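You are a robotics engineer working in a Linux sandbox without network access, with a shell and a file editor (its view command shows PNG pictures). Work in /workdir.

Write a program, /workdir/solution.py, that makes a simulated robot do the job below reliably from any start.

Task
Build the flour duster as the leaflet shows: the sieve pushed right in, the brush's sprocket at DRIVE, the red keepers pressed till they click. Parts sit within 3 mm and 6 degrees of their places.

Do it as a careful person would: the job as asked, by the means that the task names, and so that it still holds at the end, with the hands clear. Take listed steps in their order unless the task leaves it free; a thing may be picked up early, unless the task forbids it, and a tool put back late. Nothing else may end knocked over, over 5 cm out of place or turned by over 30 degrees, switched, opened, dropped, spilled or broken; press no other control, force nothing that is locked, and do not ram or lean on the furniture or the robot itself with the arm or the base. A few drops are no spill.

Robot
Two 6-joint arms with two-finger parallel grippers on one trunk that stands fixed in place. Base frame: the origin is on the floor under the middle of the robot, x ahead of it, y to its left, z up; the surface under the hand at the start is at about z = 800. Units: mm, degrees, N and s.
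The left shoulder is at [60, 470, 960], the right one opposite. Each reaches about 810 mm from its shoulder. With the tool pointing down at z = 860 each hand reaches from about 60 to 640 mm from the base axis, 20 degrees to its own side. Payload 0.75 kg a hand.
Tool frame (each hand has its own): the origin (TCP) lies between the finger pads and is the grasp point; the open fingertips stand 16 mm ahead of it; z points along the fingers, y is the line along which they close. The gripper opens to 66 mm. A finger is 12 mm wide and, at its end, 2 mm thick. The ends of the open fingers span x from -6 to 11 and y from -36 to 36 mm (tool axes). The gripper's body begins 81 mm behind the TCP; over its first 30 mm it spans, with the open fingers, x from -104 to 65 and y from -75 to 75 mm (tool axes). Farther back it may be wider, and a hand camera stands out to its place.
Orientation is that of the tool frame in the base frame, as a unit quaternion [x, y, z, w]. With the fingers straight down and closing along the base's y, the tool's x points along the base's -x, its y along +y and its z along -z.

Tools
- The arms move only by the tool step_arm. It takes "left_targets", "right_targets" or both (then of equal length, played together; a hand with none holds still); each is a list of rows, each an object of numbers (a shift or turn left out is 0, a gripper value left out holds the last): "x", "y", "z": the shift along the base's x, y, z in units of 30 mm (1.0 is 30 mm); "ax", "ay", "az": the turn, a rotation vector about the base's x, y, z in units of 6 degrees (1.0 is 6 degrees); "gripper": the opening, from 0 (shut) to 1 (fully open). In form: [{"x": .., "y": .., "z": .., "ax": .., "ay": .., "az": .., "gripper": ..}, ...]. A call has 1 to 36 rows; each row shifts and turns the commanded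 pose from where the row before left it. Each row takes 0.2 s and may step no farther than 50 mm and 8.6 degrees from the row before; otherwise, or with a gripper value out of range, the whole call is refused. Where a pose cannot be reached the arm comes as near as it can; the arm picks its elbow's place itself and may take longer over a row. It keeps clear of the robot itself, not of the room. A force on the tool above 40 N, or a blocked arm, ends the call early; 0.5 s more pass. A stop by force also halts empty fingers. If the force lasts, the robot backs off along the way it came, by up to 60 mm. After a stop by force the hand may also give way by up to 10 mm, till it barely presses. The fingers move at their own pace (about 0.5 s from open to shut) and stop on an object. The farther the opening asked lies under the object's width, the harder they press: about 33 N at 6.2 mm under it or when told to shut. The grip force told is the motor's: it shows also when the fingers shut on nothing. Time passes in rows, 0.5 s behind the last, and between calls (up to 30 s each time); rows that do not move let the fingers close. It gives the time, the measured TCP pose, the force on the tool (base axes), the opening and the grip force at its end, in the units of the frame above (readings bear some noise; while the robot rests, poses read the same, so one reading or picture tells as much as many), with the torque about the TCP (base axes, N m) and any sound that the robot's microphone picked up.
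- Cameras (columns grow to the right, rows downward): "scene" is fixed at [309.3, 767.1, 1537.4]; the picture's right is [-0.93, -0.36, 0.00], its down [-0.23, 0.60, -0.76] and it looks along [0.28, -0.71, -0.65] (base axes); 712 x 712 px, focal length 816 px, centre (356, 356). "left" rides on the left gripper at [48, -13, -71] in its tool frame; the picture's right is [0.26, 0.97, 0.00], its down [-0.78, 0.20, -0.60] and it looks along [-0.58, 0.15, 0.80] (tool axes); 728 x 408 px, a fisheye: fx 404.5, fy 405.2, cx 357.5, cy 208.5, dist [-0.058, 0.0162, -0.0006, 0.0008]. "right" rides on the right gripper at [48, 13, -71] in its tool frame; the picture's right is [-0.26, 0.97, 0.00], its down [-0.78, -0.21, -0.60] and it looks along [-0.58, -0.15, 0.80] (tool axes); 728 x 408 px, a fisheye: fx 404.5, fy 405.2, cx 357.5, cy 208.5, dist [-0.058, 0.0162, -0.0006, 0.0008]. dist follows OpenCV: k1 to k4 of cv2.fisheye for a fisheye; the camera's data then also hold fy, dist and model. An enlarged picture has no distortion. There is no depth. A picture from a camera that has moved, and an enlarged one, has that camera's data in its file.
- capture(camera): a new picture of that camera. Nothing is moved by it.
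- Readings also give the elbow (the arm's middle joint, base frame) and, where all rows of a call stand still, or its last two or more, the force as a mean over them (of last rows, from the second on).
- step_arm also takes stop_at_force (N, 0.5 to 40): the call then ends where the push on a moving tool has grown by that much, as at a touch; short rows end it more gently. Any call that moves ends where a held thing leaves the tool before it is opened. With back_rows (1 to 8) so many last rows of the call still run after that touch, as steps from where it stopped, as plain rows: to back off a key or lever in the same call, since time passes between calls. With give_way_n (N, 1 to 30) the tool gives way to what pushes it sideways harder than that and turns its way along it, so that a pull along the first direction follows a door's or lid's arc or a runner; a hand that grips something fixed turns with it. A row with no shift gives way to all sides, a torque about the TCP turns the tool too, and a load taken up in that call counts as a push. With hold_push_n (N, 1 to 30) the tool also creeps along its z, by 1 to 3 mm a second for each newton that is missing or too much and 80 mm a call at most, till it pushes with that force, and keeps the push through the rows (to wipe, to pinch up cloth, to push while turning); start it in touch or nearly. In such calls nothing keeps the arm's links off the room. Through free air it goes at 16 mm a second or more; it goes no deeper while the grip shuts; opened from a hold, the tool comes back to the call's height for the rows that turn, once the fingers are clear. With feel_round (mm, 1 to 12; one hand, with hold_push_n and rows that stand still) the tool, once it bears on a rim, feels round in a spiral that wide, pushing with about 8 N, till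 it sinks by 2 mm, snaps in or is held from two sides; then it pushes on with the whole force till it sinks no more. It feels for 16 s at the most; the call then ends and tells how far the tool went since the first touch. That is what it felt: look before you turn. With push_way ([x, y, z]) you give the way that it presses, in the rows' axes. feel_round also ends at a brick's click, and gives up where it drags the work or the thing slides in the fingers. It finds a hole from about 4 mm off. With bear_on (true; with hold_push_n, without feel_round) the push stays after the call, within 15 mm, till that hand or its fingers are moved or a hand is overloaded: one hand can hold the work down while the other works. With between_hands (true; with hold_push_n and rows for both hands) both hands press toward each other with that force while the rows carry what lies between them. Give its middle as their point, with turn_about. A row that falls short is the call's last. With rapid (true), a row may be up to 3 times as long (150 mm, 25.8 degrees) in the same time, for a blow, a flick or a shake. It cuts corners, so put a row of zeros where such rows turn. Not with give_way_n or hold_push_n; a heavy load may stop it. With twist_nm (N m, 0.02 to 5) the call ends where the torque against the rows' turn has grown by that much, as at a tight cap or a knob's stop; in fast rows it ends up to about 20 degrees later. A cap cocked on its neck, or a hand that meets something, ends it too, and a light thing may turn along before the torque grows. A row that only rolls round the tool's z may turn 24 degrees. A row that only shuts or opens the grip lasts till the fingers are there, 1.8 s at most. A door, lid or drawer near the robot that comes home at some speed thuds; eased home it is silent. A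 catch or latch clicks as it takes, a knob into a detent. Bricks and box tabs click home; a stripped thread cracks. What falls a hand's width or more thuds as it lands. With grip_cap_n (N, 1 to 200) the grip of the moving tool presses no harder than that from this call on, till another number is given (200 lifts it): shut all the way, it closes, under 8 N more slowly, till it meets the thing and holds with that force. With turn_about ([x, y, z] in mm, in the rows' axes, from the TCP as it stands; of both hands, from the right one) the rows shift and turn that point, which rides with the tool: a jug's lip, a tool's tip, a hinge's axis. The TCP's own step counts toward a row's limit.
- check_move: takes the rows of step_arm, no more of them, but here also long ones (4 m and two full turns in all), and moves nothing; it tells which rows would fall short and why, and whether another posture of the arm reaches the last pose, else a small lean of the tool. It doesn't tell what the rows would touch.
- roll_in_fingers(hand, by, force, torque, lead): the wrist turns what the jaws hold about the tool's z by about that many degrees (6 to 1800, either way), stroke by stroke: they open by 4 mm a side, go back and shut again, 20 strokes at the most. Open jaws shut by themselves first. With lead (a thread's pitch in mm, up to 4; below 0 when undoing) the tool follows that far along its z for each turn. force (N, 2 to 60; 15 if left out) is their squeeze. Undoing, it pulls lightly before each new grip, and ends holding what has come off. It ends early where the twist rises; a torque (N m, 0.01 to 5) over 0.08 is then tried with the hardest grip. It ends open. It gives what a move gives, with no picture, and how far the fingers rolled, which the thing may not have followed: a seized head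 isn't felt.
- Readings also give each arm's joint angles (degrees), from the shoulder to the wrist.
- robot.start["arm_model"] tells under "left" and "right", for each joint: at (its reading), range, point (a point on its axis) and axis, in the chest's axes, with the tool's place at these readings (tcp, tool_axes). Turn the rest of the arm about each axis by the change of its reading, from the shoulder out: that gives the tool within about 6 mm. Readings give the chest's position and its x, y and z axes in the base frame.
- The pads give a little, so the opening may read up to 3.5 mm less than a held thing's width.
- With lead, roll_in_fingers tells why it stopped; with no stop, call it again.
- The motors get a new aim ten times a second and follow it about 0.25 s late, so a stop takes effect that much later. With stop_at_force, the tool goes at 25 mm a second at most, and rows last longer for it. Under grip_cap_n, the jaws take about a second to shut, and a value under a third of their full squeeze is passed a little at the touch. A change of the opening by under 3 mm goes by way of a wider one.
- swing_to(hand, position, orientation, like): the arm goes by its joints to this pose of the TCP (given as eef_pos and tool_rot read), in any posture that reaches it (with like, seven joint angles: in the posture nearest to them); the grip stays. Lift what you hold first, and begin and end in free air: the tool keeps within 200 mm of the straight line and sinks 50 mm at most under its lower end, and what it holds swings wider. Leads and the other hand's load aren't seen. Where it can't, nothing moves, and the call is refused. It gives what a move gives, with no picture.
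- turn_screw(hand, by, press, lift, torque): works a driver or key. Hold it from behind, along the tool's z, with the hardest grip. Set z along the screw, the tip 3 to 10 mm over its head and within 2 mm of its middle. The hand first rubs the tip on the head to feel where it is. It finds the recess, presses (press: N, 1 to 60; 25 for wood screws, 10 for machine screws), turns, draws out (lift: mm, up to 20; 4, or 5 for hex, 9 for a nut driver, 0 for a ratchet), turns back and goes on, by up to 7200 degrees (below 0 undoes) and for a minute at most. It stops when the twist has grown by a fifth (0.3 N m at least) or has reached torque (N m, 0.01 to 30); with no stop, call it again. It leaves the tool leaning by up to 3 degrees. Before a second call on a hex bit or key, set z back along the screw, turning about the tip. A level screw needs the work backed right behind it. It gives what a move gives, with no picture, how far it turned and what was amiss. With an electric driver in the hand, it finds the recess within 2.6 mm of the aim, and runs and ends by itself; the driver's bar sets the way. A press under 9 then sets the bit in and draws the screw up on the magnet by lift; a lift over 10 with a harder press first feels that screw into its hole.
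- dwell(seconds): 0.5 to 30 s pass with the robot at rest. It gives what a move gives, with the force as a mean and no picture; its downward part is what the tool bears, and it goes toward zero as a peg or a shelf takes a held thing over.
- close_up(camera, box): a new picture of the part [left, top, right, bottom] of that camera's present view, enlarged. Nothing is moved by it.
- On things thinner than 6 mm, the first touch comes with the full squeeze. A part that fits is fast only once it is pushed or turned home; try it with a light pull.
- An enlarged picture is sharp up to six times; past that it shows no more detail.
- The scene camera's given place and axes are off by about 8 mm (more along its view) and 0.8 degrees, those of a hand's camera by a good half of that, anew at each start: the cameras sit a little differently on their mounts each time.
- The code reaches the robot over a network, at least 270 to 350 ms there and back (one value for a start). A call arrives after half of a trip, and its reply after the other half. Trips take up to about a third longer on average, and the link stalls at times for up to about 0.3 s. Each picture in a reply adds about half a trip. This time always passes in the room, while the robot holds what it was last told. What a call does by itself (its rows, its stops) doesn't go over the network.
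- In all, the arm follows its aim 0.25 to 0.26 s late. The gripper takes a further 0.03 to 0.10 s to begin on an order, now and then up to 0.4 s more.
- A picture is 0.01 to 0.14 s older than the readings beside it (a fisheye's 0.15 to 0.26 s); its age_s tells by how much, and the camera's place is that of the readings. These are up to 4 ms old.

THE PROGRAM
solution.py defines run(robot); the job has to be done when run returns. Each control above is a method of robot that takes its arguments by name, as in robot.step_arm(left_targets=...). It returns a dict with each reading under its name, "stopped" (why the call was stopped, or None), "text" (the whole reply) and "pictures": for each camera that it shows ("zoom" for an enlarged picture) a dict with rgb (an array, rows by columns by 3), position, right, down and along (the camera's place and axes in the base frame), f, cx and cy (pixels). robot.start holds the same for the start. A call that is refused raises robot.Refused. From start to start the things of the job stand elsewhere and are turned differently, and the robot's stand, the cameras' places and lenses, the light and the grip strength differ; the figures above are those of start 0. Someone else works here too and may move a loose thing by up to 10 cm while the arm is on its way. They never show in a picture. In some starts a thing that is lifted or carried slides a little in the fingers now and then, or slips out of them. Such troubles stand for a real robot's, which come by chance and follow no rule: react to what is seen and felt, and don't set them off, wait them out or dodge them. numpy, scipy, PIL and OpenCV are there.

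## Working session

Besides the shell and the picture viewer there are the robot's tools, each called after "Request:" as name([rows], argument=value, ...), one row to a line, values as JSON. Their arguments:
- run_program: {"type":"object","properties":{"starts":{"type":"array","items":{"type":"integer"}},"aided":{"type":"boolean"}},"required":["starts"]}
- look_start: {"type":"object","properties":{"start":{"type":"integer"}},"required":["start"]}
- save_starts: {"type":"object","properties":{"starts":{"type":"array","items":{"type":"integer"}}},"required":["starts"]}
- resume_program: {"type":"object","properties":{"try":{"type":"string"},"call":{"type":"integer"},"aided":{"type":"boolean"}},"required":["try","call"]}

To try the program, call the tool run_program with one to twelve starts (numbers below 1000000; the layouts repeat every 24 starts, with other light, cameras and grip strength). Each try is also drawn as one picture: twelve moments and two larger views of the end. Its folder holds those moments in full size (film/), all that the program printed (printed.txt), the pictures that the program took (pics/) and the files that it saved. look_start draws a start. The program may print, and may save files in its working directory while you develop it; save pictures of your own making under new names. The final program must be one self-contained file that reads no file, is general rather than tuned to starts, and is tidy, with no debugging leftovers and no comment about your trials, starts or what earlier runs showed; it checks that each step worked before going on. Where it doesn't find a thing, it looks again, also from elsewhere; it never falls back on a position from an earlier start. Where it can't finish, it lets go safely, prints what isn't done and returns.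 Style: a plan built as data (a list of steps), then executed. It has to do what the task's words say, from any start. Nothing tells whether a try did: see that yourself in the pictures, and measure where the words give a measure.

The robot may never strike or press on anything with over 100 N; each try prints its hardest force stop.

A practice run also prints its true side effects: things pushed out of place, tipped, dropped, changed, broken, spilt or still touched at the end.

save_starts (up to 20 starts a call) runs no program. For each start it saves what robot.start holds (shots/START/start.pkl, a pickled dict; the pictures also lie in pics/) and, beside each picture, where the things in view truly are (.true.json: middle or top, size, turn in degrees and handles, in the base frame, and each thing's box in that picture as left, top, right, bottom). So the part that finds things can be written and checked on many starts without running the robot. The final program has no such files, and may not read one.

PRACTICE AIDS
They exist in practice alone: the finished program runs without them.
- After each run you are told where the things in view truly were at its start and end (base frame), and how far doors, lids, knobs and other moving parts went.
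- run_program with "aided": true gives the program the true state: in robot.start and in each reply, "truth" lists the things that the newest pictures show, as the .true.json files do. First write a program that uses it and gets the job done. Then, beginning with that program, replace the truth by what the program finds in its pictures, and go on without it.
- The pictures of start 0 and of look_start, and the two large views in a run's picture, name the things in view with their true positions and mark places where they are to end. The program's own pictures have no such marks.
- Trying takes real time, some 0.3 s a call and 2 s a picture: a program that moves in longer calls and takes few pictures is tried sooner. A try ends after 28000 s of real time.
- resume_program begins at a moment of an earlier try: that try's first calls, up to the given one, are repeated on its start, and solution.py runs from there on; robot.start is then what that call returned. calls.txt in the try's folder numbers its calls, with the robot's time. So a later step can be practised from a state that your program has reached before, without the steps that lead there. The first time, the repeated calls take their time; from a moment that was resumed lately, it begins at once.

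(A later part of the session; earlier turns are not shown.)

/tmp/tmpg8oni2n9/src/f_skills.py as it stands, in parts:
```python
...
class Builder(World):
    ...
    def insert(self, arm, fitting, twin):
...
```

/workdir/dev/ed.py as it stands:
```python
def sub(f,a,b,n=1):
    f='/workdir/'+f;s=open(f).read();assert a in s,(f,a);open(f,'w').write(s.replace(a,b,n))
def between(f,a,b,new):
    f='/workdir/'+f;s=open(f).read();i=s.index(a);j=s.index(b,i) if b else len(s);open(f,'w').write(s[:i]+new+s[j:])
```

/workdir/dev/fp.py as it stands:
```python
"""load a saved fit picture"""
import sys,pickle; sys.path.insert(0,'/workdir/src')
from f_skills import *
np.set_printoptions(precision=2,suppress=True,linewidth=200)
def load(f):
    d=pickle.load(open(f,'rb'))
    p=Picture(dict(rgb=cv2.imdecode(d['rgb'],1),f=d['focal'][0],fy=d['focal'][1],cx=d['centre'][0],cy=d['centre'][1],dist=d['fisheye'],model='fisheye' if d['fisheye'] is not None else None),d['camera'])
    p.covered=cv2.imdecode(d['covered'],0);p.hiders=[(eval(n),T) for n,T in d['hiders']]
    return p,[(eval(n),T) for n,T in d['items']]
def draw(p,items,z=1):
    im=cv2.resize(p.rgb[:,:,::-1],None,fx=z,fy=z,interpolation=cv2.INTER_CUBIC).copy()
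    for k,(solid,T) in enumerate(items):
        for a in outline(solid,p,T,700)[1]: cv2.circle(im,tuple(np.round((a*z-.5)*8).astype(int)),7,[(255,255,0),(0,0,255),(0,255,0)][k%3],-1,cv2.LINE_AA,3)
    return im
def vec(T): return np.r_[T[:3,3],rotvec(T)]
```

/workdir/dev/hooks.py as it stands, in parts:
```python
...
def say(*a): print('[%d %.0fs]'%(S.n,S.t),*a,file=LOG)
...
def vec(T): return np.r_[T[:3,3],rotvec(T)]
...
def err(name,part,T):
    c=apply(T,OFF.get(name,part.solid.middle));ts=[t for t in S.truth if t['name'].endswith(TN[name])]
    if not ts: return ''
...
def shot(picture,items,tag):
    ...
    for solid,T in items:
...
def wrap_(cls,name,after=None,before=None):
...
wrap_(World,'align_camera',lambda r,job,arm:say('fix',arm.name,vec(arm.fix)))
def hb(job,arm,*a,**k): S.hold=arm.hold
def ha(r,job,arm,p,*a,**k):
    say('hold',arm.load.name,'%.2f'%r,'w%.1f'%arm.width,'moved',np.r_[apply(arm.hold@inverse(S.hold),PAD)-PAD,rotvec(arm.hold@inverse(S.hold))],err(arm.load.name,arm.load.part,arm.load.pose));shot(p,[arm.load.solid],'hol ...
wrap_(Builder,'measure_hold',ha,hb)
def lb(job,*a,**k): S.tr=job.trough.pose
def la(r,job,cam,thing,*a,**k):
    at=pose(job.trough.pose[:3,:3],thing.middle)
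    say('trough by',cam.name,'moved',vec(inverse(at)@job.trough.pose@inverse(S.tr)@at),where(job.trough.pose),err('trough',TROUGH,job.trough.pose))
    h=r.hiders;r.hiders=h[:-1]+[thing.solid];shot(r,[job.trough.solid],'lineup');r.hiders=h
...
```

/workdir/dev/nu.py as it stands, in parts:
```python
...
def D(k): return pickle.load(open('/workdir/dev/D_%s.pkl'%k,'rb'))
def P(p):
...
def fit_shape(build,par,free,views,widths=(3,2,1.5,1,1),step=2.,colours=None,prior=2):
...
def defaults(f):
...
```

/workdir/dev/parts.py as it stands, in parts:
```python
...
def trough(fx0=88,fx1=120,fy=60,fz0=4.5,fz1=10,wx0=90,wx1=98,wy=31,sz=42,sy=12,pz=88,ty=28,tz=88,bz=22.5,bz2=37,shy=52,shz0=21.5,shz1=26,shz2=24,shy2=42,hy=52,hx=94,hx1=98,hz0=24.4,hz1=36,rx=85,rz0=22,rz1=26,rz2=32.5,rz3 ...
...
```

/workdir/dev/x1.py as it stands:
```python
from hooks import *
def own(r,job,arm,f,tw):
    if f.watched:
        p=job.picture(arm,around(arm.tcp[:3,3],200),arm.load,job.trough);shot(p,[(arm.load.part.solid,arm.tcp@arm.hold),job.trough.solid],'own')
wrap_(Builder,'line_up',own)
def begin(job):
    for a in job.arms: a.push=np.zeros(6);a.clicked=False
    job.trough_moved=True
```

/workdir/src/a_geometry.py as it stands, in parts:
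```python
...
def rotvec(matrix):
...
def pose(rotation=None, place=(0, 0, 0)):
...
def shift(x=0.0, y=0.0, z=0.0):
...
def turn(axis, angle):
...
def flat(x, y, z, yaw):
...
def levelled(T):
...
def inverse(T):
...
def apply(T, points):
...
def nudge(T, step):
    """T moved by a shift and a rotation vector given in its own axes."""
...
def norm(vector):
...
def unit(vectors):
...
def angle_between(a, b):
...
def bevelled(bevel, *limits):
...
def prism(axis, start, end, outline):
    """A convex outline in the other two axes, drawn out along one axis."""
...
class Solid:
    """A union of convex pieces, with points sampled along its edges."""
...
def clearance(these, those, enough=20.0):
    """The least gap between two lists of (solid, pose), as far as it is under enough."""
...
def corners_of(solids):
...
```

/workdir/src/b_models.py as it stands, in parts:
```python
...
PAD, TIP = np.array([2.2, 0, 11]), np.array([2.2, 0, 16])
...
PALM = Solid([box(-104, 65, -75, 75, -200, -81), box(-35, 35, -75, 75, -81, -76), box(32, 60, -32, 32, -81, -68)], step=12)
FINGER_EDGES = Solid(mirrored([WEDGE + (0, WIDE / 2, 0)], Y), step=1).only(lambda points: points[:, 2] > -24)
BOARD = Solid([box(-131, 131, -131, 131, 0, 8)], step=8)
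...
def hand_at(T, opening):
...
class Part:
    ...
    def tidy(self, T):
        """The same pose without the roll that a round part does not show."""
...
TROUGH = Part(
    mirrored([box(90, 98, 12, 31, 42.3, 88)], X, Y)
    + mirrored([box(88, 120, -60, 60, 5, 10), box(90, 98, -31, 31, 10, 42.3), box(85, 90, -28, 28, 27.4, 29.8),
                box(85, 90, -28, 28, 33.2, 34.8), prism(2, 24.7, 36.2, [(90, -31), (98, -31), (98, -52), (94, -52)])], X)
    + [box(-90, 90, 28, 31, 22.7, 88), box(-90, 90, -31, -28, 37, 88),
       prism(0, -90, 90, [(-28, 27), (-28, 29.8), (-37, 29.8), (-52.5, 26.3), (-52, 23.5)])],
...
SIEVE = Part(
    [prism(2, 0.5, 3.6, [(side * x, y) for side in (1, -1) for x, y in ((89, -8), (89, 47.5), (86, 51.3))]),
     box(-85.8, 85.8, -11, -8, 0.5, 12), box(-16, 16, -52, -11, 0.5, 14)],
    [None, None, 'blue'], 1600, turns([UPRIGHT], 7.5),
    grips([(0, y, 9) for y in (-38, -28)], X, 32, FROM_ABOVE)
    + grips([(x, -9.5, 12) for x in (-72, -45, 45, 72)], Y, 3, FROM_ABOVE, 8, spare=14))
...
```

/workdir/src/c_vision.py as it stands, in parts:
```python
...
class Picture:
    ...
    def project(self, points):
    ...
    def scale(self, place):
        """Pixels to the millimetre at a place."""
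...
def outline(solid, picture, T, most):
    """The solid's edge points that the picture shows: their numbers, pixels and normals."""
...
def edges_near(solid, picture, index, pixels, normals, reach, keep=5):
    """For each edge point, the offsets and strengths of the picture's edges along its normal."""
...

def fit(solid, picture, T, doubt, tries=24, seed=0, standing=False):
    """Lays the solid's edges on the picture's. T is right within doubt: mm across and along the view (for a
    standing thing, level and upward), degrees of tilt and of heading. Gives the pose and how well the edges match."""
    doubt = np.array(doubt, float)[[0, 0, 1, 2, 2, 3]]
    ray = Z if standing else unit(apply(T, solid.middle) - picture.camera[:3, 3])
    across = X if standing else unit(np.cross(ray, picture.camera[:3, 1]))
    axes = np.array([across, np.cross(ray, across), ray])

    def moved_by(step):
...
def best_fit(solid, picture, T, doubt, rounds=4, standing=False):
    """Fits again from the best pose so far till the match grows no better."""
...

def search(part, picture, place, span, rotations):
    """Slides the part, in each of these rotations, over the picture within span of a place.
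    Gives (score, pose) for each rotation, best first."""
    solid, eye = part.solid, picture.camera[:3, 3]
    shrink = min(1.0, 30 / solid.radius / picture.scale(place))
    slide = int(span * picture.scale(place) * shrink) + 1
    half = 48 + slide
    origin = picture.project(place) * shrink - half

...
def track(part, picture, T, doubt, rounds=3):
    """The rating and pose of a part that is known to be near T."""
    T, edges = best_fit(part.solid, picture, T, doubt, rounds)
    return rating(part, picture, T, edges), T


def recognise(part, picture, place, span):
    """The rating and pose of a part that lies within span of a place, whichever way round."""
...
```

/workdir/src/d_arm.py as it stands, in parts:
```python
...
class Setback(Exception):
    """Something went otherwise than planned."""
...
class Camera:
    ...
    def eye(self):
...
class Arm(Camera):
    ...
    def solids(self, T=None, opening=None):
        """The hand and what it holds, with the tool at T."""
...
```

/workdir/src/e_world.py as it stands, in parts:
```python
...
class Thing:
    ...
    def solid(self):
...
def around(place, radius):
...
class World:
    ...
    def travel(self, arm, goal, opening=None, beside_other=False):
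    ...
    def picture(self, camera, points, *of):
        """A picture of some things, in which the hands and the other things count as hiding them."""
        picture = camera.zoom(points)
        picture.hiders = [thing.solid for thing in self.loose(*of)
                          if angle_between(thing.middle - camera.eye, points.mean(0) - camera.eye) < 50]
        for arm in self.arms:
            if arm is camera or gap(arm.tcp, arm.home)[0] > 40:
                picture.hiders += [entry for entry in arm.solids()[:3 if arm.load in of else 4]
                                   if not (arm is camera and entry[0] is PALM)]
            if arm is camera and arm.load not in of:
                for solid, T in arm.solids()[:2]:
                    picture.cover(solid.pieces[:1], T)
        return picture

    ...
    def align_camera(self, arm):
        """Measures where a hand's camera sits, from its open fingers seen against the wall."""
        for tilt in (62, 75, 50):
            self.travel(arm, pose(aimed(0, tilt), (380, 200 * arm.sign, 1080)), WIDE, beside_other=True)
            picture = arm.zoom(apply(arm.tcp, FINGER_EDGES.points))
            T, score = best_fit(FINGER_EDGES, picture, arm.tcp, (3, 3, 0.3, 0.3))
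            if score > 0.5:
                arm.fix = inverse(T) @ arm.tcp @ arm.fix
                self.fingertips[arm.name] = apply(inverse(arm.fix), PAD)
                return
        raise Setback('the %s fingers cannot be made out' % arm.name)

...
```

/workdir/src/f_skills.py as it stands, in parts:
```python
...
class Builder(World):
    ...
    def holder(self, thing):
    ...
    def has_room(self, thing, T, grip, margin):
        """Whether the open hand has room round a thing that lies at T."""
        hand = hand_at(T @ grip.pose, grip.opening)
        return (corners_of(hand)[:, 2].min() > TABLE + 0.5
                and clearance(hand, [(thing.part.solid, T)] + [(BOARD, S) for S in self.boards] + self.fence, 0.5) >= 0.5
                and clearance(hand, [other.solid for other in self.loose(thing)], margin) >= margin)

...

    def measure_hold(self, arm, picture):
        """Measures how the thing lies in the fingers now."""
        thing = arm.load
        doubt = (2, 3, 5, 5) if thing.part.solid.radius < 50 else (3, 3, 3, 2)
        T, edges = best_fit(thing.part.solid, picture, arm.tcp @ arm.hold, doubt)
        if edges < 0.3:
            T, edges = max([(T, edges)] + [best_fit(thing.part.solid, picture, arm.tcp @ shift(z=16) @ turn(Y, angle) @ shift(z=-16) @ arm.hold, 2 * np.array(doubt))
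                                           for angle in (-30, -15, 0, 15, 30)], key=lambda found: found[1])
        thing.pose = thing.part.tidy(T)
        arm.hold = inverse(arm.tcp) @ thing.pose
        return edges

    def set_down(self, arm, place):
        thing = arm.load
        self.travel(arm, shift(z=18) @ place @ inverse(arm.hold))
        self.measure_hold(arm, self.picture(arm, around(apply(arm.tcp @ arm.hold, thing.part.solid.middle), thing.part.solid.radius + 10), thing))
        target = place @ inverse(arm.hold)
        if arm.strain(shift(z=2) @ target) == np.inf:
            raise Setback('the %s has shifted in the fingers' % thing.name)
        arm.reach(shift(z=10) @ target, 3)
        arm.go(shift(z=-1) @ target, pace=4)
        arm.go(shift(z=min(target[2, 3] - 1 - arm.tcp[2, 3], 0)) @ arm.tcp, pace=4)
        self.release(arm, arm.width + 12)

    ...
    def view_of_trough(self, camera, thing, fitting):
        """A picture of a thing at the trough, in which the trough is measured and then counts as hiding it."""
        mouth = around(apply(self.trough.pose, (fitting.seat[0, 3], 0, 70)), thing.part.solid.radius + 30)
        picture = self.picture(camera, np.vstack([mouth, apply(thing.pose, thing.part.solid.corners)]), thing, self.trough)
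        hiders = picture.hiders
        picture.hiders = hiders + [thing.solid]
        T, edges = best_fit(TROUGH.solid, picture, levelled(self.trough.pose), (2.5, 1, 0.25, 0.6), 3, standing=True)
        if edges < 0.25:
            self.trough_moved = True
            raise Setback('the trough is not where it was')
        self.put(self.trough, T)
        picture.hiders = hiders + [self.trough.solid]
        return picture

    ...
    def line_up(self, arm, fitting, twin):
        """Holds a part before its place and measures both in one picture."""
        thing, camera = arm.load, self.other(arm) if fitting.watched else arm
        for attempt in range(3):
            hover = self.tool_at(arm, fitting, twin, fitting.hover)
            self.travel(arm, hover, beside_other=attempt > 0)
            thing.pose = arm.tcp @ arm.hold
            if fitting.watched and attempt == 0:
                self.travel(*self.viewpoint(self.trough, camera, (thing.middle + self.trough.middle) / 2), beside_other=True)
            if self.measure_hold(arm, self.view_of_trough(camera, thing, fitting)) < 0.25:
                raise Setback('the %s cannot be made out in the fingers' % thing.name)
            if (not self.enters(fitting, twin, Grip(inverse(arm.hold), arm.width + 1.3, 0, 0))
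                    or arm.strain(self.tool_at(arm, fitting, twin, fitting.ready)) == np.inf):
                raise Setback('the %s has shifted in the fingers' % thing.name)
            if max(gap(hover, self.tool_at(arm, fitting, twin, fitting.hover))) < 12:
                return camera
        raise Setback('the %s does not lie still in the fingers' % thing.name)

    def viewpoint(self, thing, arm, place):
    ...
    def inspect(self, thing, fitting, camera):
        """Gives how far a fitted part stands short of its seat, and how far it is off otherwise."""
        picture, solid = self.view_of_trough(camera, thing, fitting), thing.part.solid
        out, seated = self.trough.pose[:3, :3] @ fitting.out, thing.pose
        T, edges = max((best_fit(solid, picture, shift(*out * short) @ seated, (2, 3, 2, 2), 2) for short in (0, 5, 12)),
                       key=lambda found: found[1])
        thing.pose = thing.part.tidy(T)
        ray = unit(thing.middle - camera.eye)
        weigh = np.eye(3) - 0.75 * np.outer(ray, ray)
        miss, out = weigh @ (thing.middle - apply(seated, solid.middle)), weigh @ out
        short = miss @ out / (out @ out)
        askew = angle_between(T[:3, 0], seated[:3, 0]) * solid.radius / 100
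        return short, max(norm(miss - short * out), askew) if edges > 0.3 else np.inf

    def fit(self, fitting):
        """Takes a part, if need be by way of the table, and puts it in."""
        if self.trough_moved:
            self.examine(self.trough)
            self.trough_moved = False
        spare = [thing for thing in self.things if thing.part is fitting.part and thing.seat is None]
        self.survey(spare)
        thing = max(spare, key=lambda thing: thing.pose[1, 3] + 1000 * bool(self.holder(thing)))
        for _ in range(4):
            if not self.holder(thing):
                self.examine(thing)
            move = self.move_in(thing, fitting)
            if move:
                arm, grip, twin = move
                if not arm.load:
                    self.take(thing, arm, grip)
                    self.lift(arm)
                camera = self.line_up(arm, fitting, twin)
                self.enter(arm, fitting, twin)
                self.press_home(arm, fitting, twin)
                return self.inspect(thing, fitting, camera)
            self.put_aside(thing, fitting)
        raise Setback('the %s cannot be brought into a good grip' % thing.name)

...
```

View /tmp/m.png

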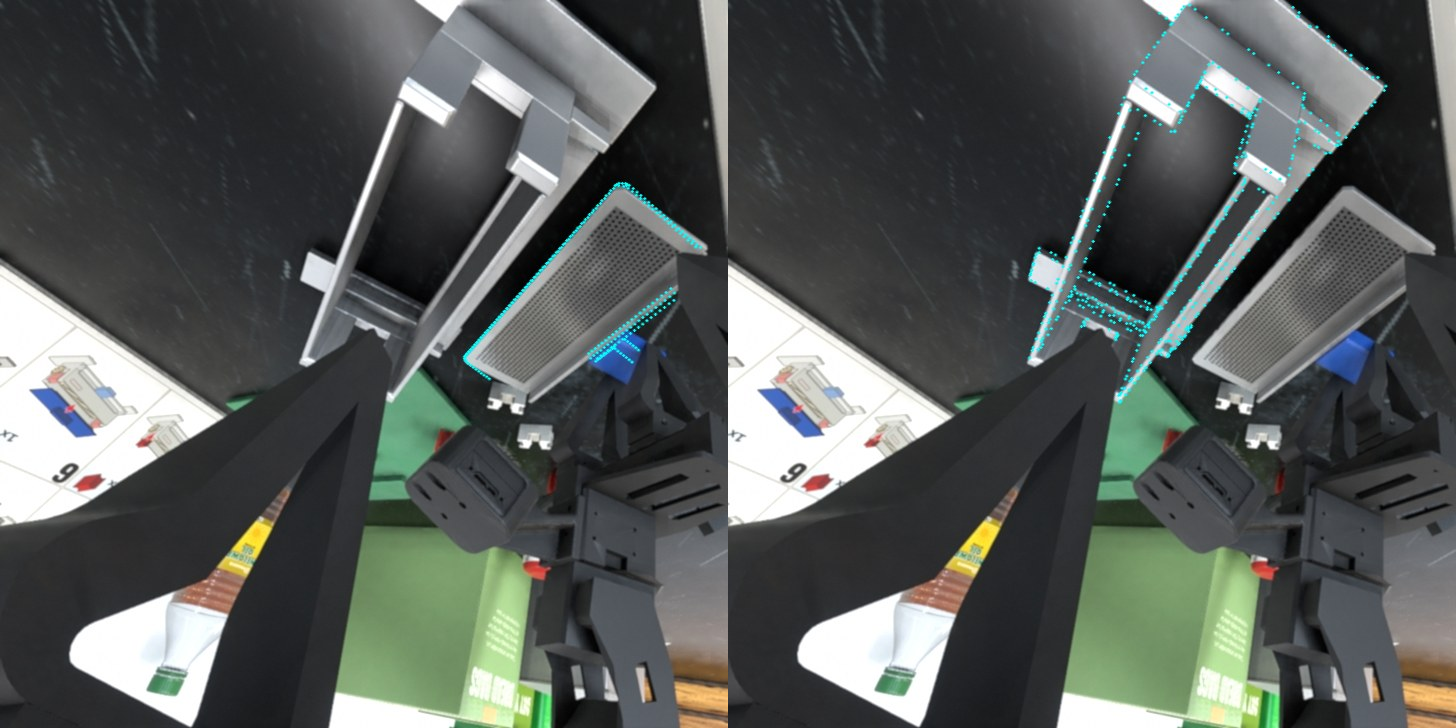

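```bash
cd /workdir/dev; python - <<'EOF'
from ed import *
between('src/c_vision.py',"def fit(solid","def search(",'''def fit(solid, picture, T, doubt, about, tries=24, seed=0):
    """Lays the solid's edges on the picture's. T is right within doubt: three shifts along the axes
    of about and three turns round them. Gives the pose and how well the edges match."""
    doubt, chance, moved = np.array(doubt, float), np.random.default_rng(seed), np.zeros(6)
    held = inverse(about) @ T
    for share in (1, 0.5, 0.2, 0, 0):
        index, pixels, normals = outline(solid, picture, T, 300 if share else 600)
        if len(index) < 15:
            return T, 0.0
        J = np.stack([((picture.project(apply(nudge(about, moved + step) @ held, solid.points[index])) - pixels) * normals).sum(1)
                      for step in np.eye(6) * 0.01], 1) * 100
        fine = max(0.7, 0.22 * picture.scale(apply(T, solid.middle)))
        spread = share * np.sqrt(np.mean((J * doubt) ** 2) * 6)
        offset, strength = edges_near(solid, picture, index, pixels, normals, min(2 * spread + 4 * fine, 70))
        steps = chance.normal(size=(tries if share else 1, 6)) * doubt * share * 0.8
        steps[0] = 0
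        for width in np.geomspace(max(spread / 3, 1.5 * fine), max(spread / 12, fine), 9 if share else 4):
            miss = (offset - (steps @ J.T)[..., None]).astype(np.float32) / np.float32(width)
            match = strength * np.exp(-0.5 * np.minimum(miss * miss, 60))
            belief = match / (match.sum(2, keepdims=True) + 0.15) * (40 / len(index) / width ** 2)
            normal = (J.T * belief.sum(2)[:, None]) @ J + np.diag(doubt ** -2.0)
            pull = (belief * offset).sum(2) @ J - moved / doubt ** 2
            steps = np.linalg.solve(normal, pull[..., None])[..., 0]
        scores = match.max(2).mean(1) - 0.002 * (((steps + moved) / doubt) ** 2).sum(1)
        moved = moved + steps[scores.argmax()]
        T = nudge(about, moved) @ held
    return T, float(scores.max())


def best_of(fits):
    return max(fits, key=lambda found: found[1])


def close_fit(solid, picture, T, doubt, about):
    return best_of(fit(solid, picture, T, doubt, about, 36, seed) for seed in range(3))


def free_fit(solid, picture, T, doubt, rounds=4):
    """Fits again from the best pose so far till the match grows no better. doubt: mm across
    and along the view, degrees round the axes across it and round the view."""
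    score = -1.0
    for seed in range(rounds):
        middle = apply(T, solid.middle)
        ray = unit(middle - picture.camera[:3, 3])
        across = unit(np.cross(picture.camera[:3, 1], ray))
        about = pose(np.array([across, np.cross(ray, across), ray]).T, middle)
        other, match = fit(solid, picture, T, np.array(doubt)[[0, 0, 1, 2, 2, 3]], about, 36 if seed else 24, seed)
        gain = match - score
        if gain > 0:
            T, score = other, match
        if gain < 0.01:
            break
    return T, score


''')
sub('src/c_vision.py',"T, edges = best_fit(part.solid, picture, T, doubt, rounds)","T, edges = free_fit(part.solid, picture, T, doubt, rounds)")
sub('src/e_world.py',"best_fit(FINGER_EDGES","free_fit(FINGER_EDGES")
between('src/e_world.py',"                picture.hiders += [entry","            if arm is camera and arm.load","""                picture.hiders += [entry for entry in arm.solids()[:3 if arm.load in of else 4] if entry[0] is not PALM]
""")
sub('src/f_skills.py',"""                and clearance(hand, [(thing.part.solid, T)] + [(BOARD, S) for S in self.boards] + self.fence, 0.5) >= 0.5
""","""                and clearance(hand, itself + [(BOARD, S) for S in self.boards] + self.fence, 0.5) >= 0.5
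""")
sub('src/f_skills.py',"""        hand = hand_at(T @ grip.pose, grip.opening)
""","""        hand, itself = hand_at(T @ grip.pose, grip.opening), [] if self.holder(thing) else [(thing.part.solid, T)]
""")
between('src/f_skills.py',"    def measure_hold(","    def set_down",'''    def measure_hold(self, arm, picture=None):
        """Measures how the thing lies in the fingers: it may have slid, or swung round the line between the pads."""
        thing, pads = arm.load, arm.tcp @ shift(*PAD)
        thing.pose = arm.tcp @ arm.hold
        picture = picture or self.picture(arm, around(thing.middle, thing.part.solid.radius + 15), thing)
        T, edges = close_fit(thing.part.solid, picture, thing.pose, (1.5, 0.6, 1.5, 1.5, 4, 1.5), pads)
        for angles in ((-15, 0, 15), (-60, -45, -30, 30, 45, 60)):
            other, match = best_of(fit(thing.part.solid, picture, pads @ turn(Y, angle) @ inverse(pads) @ thing.pose,
                                       (5, 1, 5, 3, 7, 3), pads, 48) for angle in angles)
            if match > edges + 0.05:
                T, edges = other, match
            if edges > 0.38:
                break
        if edges < 0.25:
            raise Setback('the %s cannot be made out in the fingers' % thing.name)
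        self.note_hold(arm, T)

    def note_hold(self, arm, T):
        arm.load.pose = arm.load.part.tidy(T)
        arm.hold = inverse(arm.tcp) @ arm.load.pose

''')
between('src/f_skills.py',"        self.measure_hold(arm, self.picture(arm, around(apply","        target = place @","        self.measure_hold(arm)\n")
between('src/f_skills.py',"        mouth = around(apply","        hiders = picture","""        mouth = self.trough.pose @ shift(fitting.seat[0, 3], 0, 70)
        points = np.vstack([around(mouth[:3, 3], thing.part.solid.radius + 30), corners_of([thing.solid])])
        picture = self.picture(camera, points, thing, self.trough)
""")
sub('src/f_skills.py',"best_fit(TROUGH.solid, picture, levelled(self.trough.pose), (2.5, 1, 0.25, 0.6), 3, standing=True)","close_fit(TROUGH.solid, picture, levelled(self.trough.pose), (2.5, 2.5, 1, 0.25, 0.25, 0.7), mouth)")
between('src/f_skills.py',"            if fitting.watched and attempt == 0:","            if (not self.enters","""            if fitting.watched:
                self.measure_hold(arm)
                if attempt == 0:
                    self.travel(*self.viewpoint(self.trough, camera, (thing.middle + self.trough.middle) / 2), beside_other=True)
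                picture = self.view_of_trough(camera, thing, fitting)
                T, edges = close_fit(thing.part.solid, picture, thing.pose, (2, 2, 2, 0.8, 1.5, 0.8), arm.tcp @ shift(*PAD))
                if edges > 0.25:
                    self.note_hold(arm, T)
            else:
                self.measure_hold(arm, self.view_of_trough(camera, thing, fitting))
""")
between('src/f_skills.py',"        picture, solid = self.view_of_trough","    def fit(self",'''        picture, solid = self.view_of_trough(camera, thing, fitting), thing.part.solid
        seated = thing.pose
        about = pose(self.trough.pose[:3, :3], thing.middle)
        doubt = np.r_[0.8 + 3 * np.abs(fitting.out), 1.5, 1.5, 1.5]
        T, edges = best_of(close_fit(solid, picture, shift(*about[:3, :3] @ fitting.out * short) @ seated, doubt, about)
                           for short in (0, 7, 14))
        thing.pose = thing.part.tidy(T)
        miss = apply(inverse(about), thing.middle)
        askew = angle_between(T[:3, 0], seated[:3, 0]) * solid.radius / 100
        return miss @ fitting.out, max(norm(np.cross(miss, fitting.out)), askew) if edges > 0.3 else np.inf

''')
between('dev/hooks.py',"def hb(job","def lb(job","""def hb(job,arm,*a,**k): S.hold=arm.hold
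def ha(r,job,arm,T):
    say('hold',arm.load.name,'%.2f'%S.best,'w%.1f'%arm.width,'moved',np.r_[apply(arm.hold@inverse(S.hold),PAD)-PAD,rotvec(arm.hold@inverse(S.hold))],err(arm.load.name,arm.load.part,arm.load.pose));shot(S.last,[arm.load.solid],'hold_'+arm.load.name)
wrap_(Builder,'note_hold',ha,hb)
def cf(r,*a,**k): S.best=r[1]
wrap_(f_skills,'close_fit',cf)
""")
sub('dev/hooks.py',"say('trough by',cam.name,","say('trough by',cam.name,'%.2f'%S.best,")
EOF
sed -i 's/^wrap_(Builder,.line_up.,own)//' x1.py
python t25.py hzoom_bearing hzoom_keeper hzoom_drawer szoom_keeper szoom_trough hzoom_roller
cat > /tmp/a.py <<'EOF'
import sys;sys.path.insert(0,'/workdir/dev')
from fp import *
p,it=load('/workdir/runs/021_start13/fits/158_hold_sieve.pkl');p.hiders=[h for h in p.hiders if h[0] is not PALM]
T0=flat(332.5,155,832,-145)
T,e=close_fit(SIEVE.solid,p,T0,(2,2,2,1.5,.8,.8),T0@shift(0,-38,9));print(e,apply(T,(0,0,7)),vec(inverse(T0)@T))
ims=[draw(p,[(SIEVE.solid,T)])[130:460,420:728]]
for n in ('021_start13/fits/142_hold_sieve','015_start13/fits/168_hold_sieve'):
    p,it=load('/workdir/runs/%s.pkl'%n);ims.append(draw(p,it,2)[:330,450:1000])
cv2.imwrite('/tmp/m.png',np.hstack(ims))
EOF
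python /tmp/a.py
```

```text
hzoom_bearing 2.7s 2.0/1.3 1.9/1.3 1.9/1.3 2.0/1.3 1.8/1.3 1.9/1.4 2.0/1.3 1.9/1.2 0.4/0.2 !y16 t165 1.9/1.3 1.9/1.4 2.0/1.5 2.1/1.4 1.9/1.3 2.0/1.4 1.9/1.6 2.1/1.3 1.7/1.2 2.1/1.7 1.8/1.2 2.1/1.3 1.8/1.2 1.8/1.2 2.1/1.3 1.6/0.8 2.0/1.3 1.9/1.1 1.7/1.3 1.9/1.6 1.9/1.5 1.9/1.4 2.0/1.4 2.0/1.7 2.0/1.3 1.9/1.7 2.0/1.3 1.9/1.3
hzoom_keeper 3.0s 2.2/1.8 2.1/1.8 2.1/1.9 2.1/1.8 2.1/1.7 2.1/2.0 2.3/2.2 2.0/1.9 2.3/1.9 2.3/1.8 1.8/1.7 2.2/1.8 2.1/1.8 1.9/1.8 2.0/1.9 2.1/2.0 1.9/1.8 2.1/1.7 2.2/1.7 2.2/1.7 2.2/1.8 0.4/0.3 !y-76 t22 2.3/1.7 2.0/1.6 2.1/1.7 2.2/1.7 2.2/1.9 2.2/1.7 2.1/1.8 1.9/1.7 2.1/1.8 2.2/1.9 2.1/1.8 2.4/1.9 2.0/1.7 2.2/1.8 2.1/1.7 1.7/2.1 !y3 t175 2.2/1.7 2.1/1.8 2.3/1.8
hzoom_drawer 0.7s 1.8 2.0 1.7 1.7 1.8 1.7 1.8 1.8 1.8 1.4 1.8 1.9 1.9 1.8 1.8 1.4
szoom_keeper 2.4s 2.2/1.9 2.3/1.9 2.2/1.8 2.0/2.0 2.1/1.8 2.1/1.8 2.0/1.8 1.6/1.6 2.1/1.7 2.1/1.7 2.1/1.8 1.8/1.5 2.0/1.9 2.1/1.7 2.2/1.7 2.2/1.7 1.6/1.4 2.0/1.6 1.9/1.6 2.1/1.8 2.1/1.7 2.1/1.6 0.9/0.8 !y-78 t63 1.3/1.1 !y1 t20 2.3/1.7 2.1/1.9 2.1/1.8 2.0/1.8 2.2/1.7 1.9/1.6 2.2/1.9 2.0/1.6
szoom_trough 1.2s 1.9/1.7 2.0/1.5 1.8/1.3 2.1/1.3 2.1/1.7 2.0/1.5 1.8/1.6 2.0/1.5 2.0/1.5 1.9/1.5 1.9/1.6 1.7/1.4 2.2/1.5 2.0/1.3 1.8/1.6 2.0/1.7
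hzoom_roller 1.1s 2.0/1.8 1.9/1.3 1.9/1.2 1.9/1.3 2.0/1.3 1.7/1.4 2.1/1.3 1.7/1.2 1.8/1.2 1.8/1.2 2.0/1.2 1.7/1.4 2.2/1.4 1.8/1.2 2.1/1.3 2.0/1.7
0.43204819375823994 [333.77 154.56 839.44] [-0.74  0.93  0.45 -1.32 -0.42  0.11]
```

View /tmp/m.png

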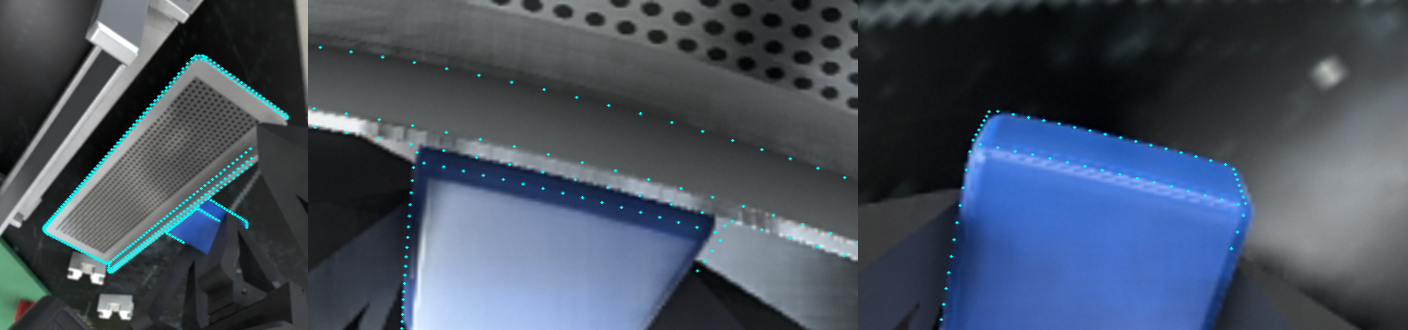

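```bash
cd /workdir/dev; python - <<'EOF'
from ed import *
between('src/c_vision.py',"    rivals = [track(","def blobs",'''    for _ in range(2):
        rivals = [track(part, picture, best[1] @ other, fine, 2) for other in part.lookalikes]
        best, last = max([best] + rivals, key=lambda found: found[0] + 0.06 * found[1][2, 2]), best
        if best is last:
            break
    return best


''')
EOF
cat > t29.py <<'EOF'
from nu import *
import fp
views=[]
for d in D('hzoom_drawer'):
    p=P(d);t=d['t']
    q,T=recognise(SIEVE,p,np.array(t['centre'],float),60)
    if q>1.5: views.append([p,T])
for f in glob.glob('/workdir/runs/0[12]*/fits/*[te]_sieve.pkl'):
    p,it=fp.load(f)
    if p.focal[0]>1500: continue
    p.hiders=[];q,T=track(SIEVE,p,it[0][1],(2,4,2,2))
    if q>1.5: views.append([p,T])
print(len(views))
def build(z1=3.6,cx=86,cy=47.5,fx=85.8,f0=-11,f1=-8,fz0=0.5,fz1=12,hx=16,h0=-52,h1=-11,hz0=.5,hz1=14,b=1.2,py=-8):
    return [prism(2, 0.5, z1, [(side * x, y) for side in (1, -1) for x, y in ((89, py), (89, cy), (cx, 51.3))]),
     box(-fx, fx, f0, f1, fz0, fz1), bevelled(b,-hx, hx, h0, h1, hz0, hz1)]
par=defaults(build)
print(fit_shape(build,par,[k for k in par],[list(v) for v in views],widths=(3,2,1.5,1,1),colours=[None,None,'blue']))
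s=Solid(build(**par),[None,None,'blue'],1.5)
vs=[(p,free_fit(s,p,T,(1,2,1,1))[0]) for p,T in views[-6:]]
cv2.imwrite('/tmp/m.png',np.vstack([np.hstack([cv2.resize(draw(s,p,T,2),(620,480)) for p,T in vs[k:k+3]]) for k in (0,3)]))
EOF
time python t29.py
```

```text
23
score 0.6270746191648523
{'z1': 3.16, 'cx': 86.02, 'cy': 47.55, 'fx': 85.82, 'f0': -10.33, 'f1': -7.32, 'fz0': 0.5, 'fz1': 11.86, 'hx': 15.82, 'h0': -51.17, 'h1': -10.43, 'hz0': 1.12, 'hz1': 12.6, 'b': 0.02, 'py': -6.64}
real	0m21.113s
user	0m20.126s
sys	0m0.953s
```

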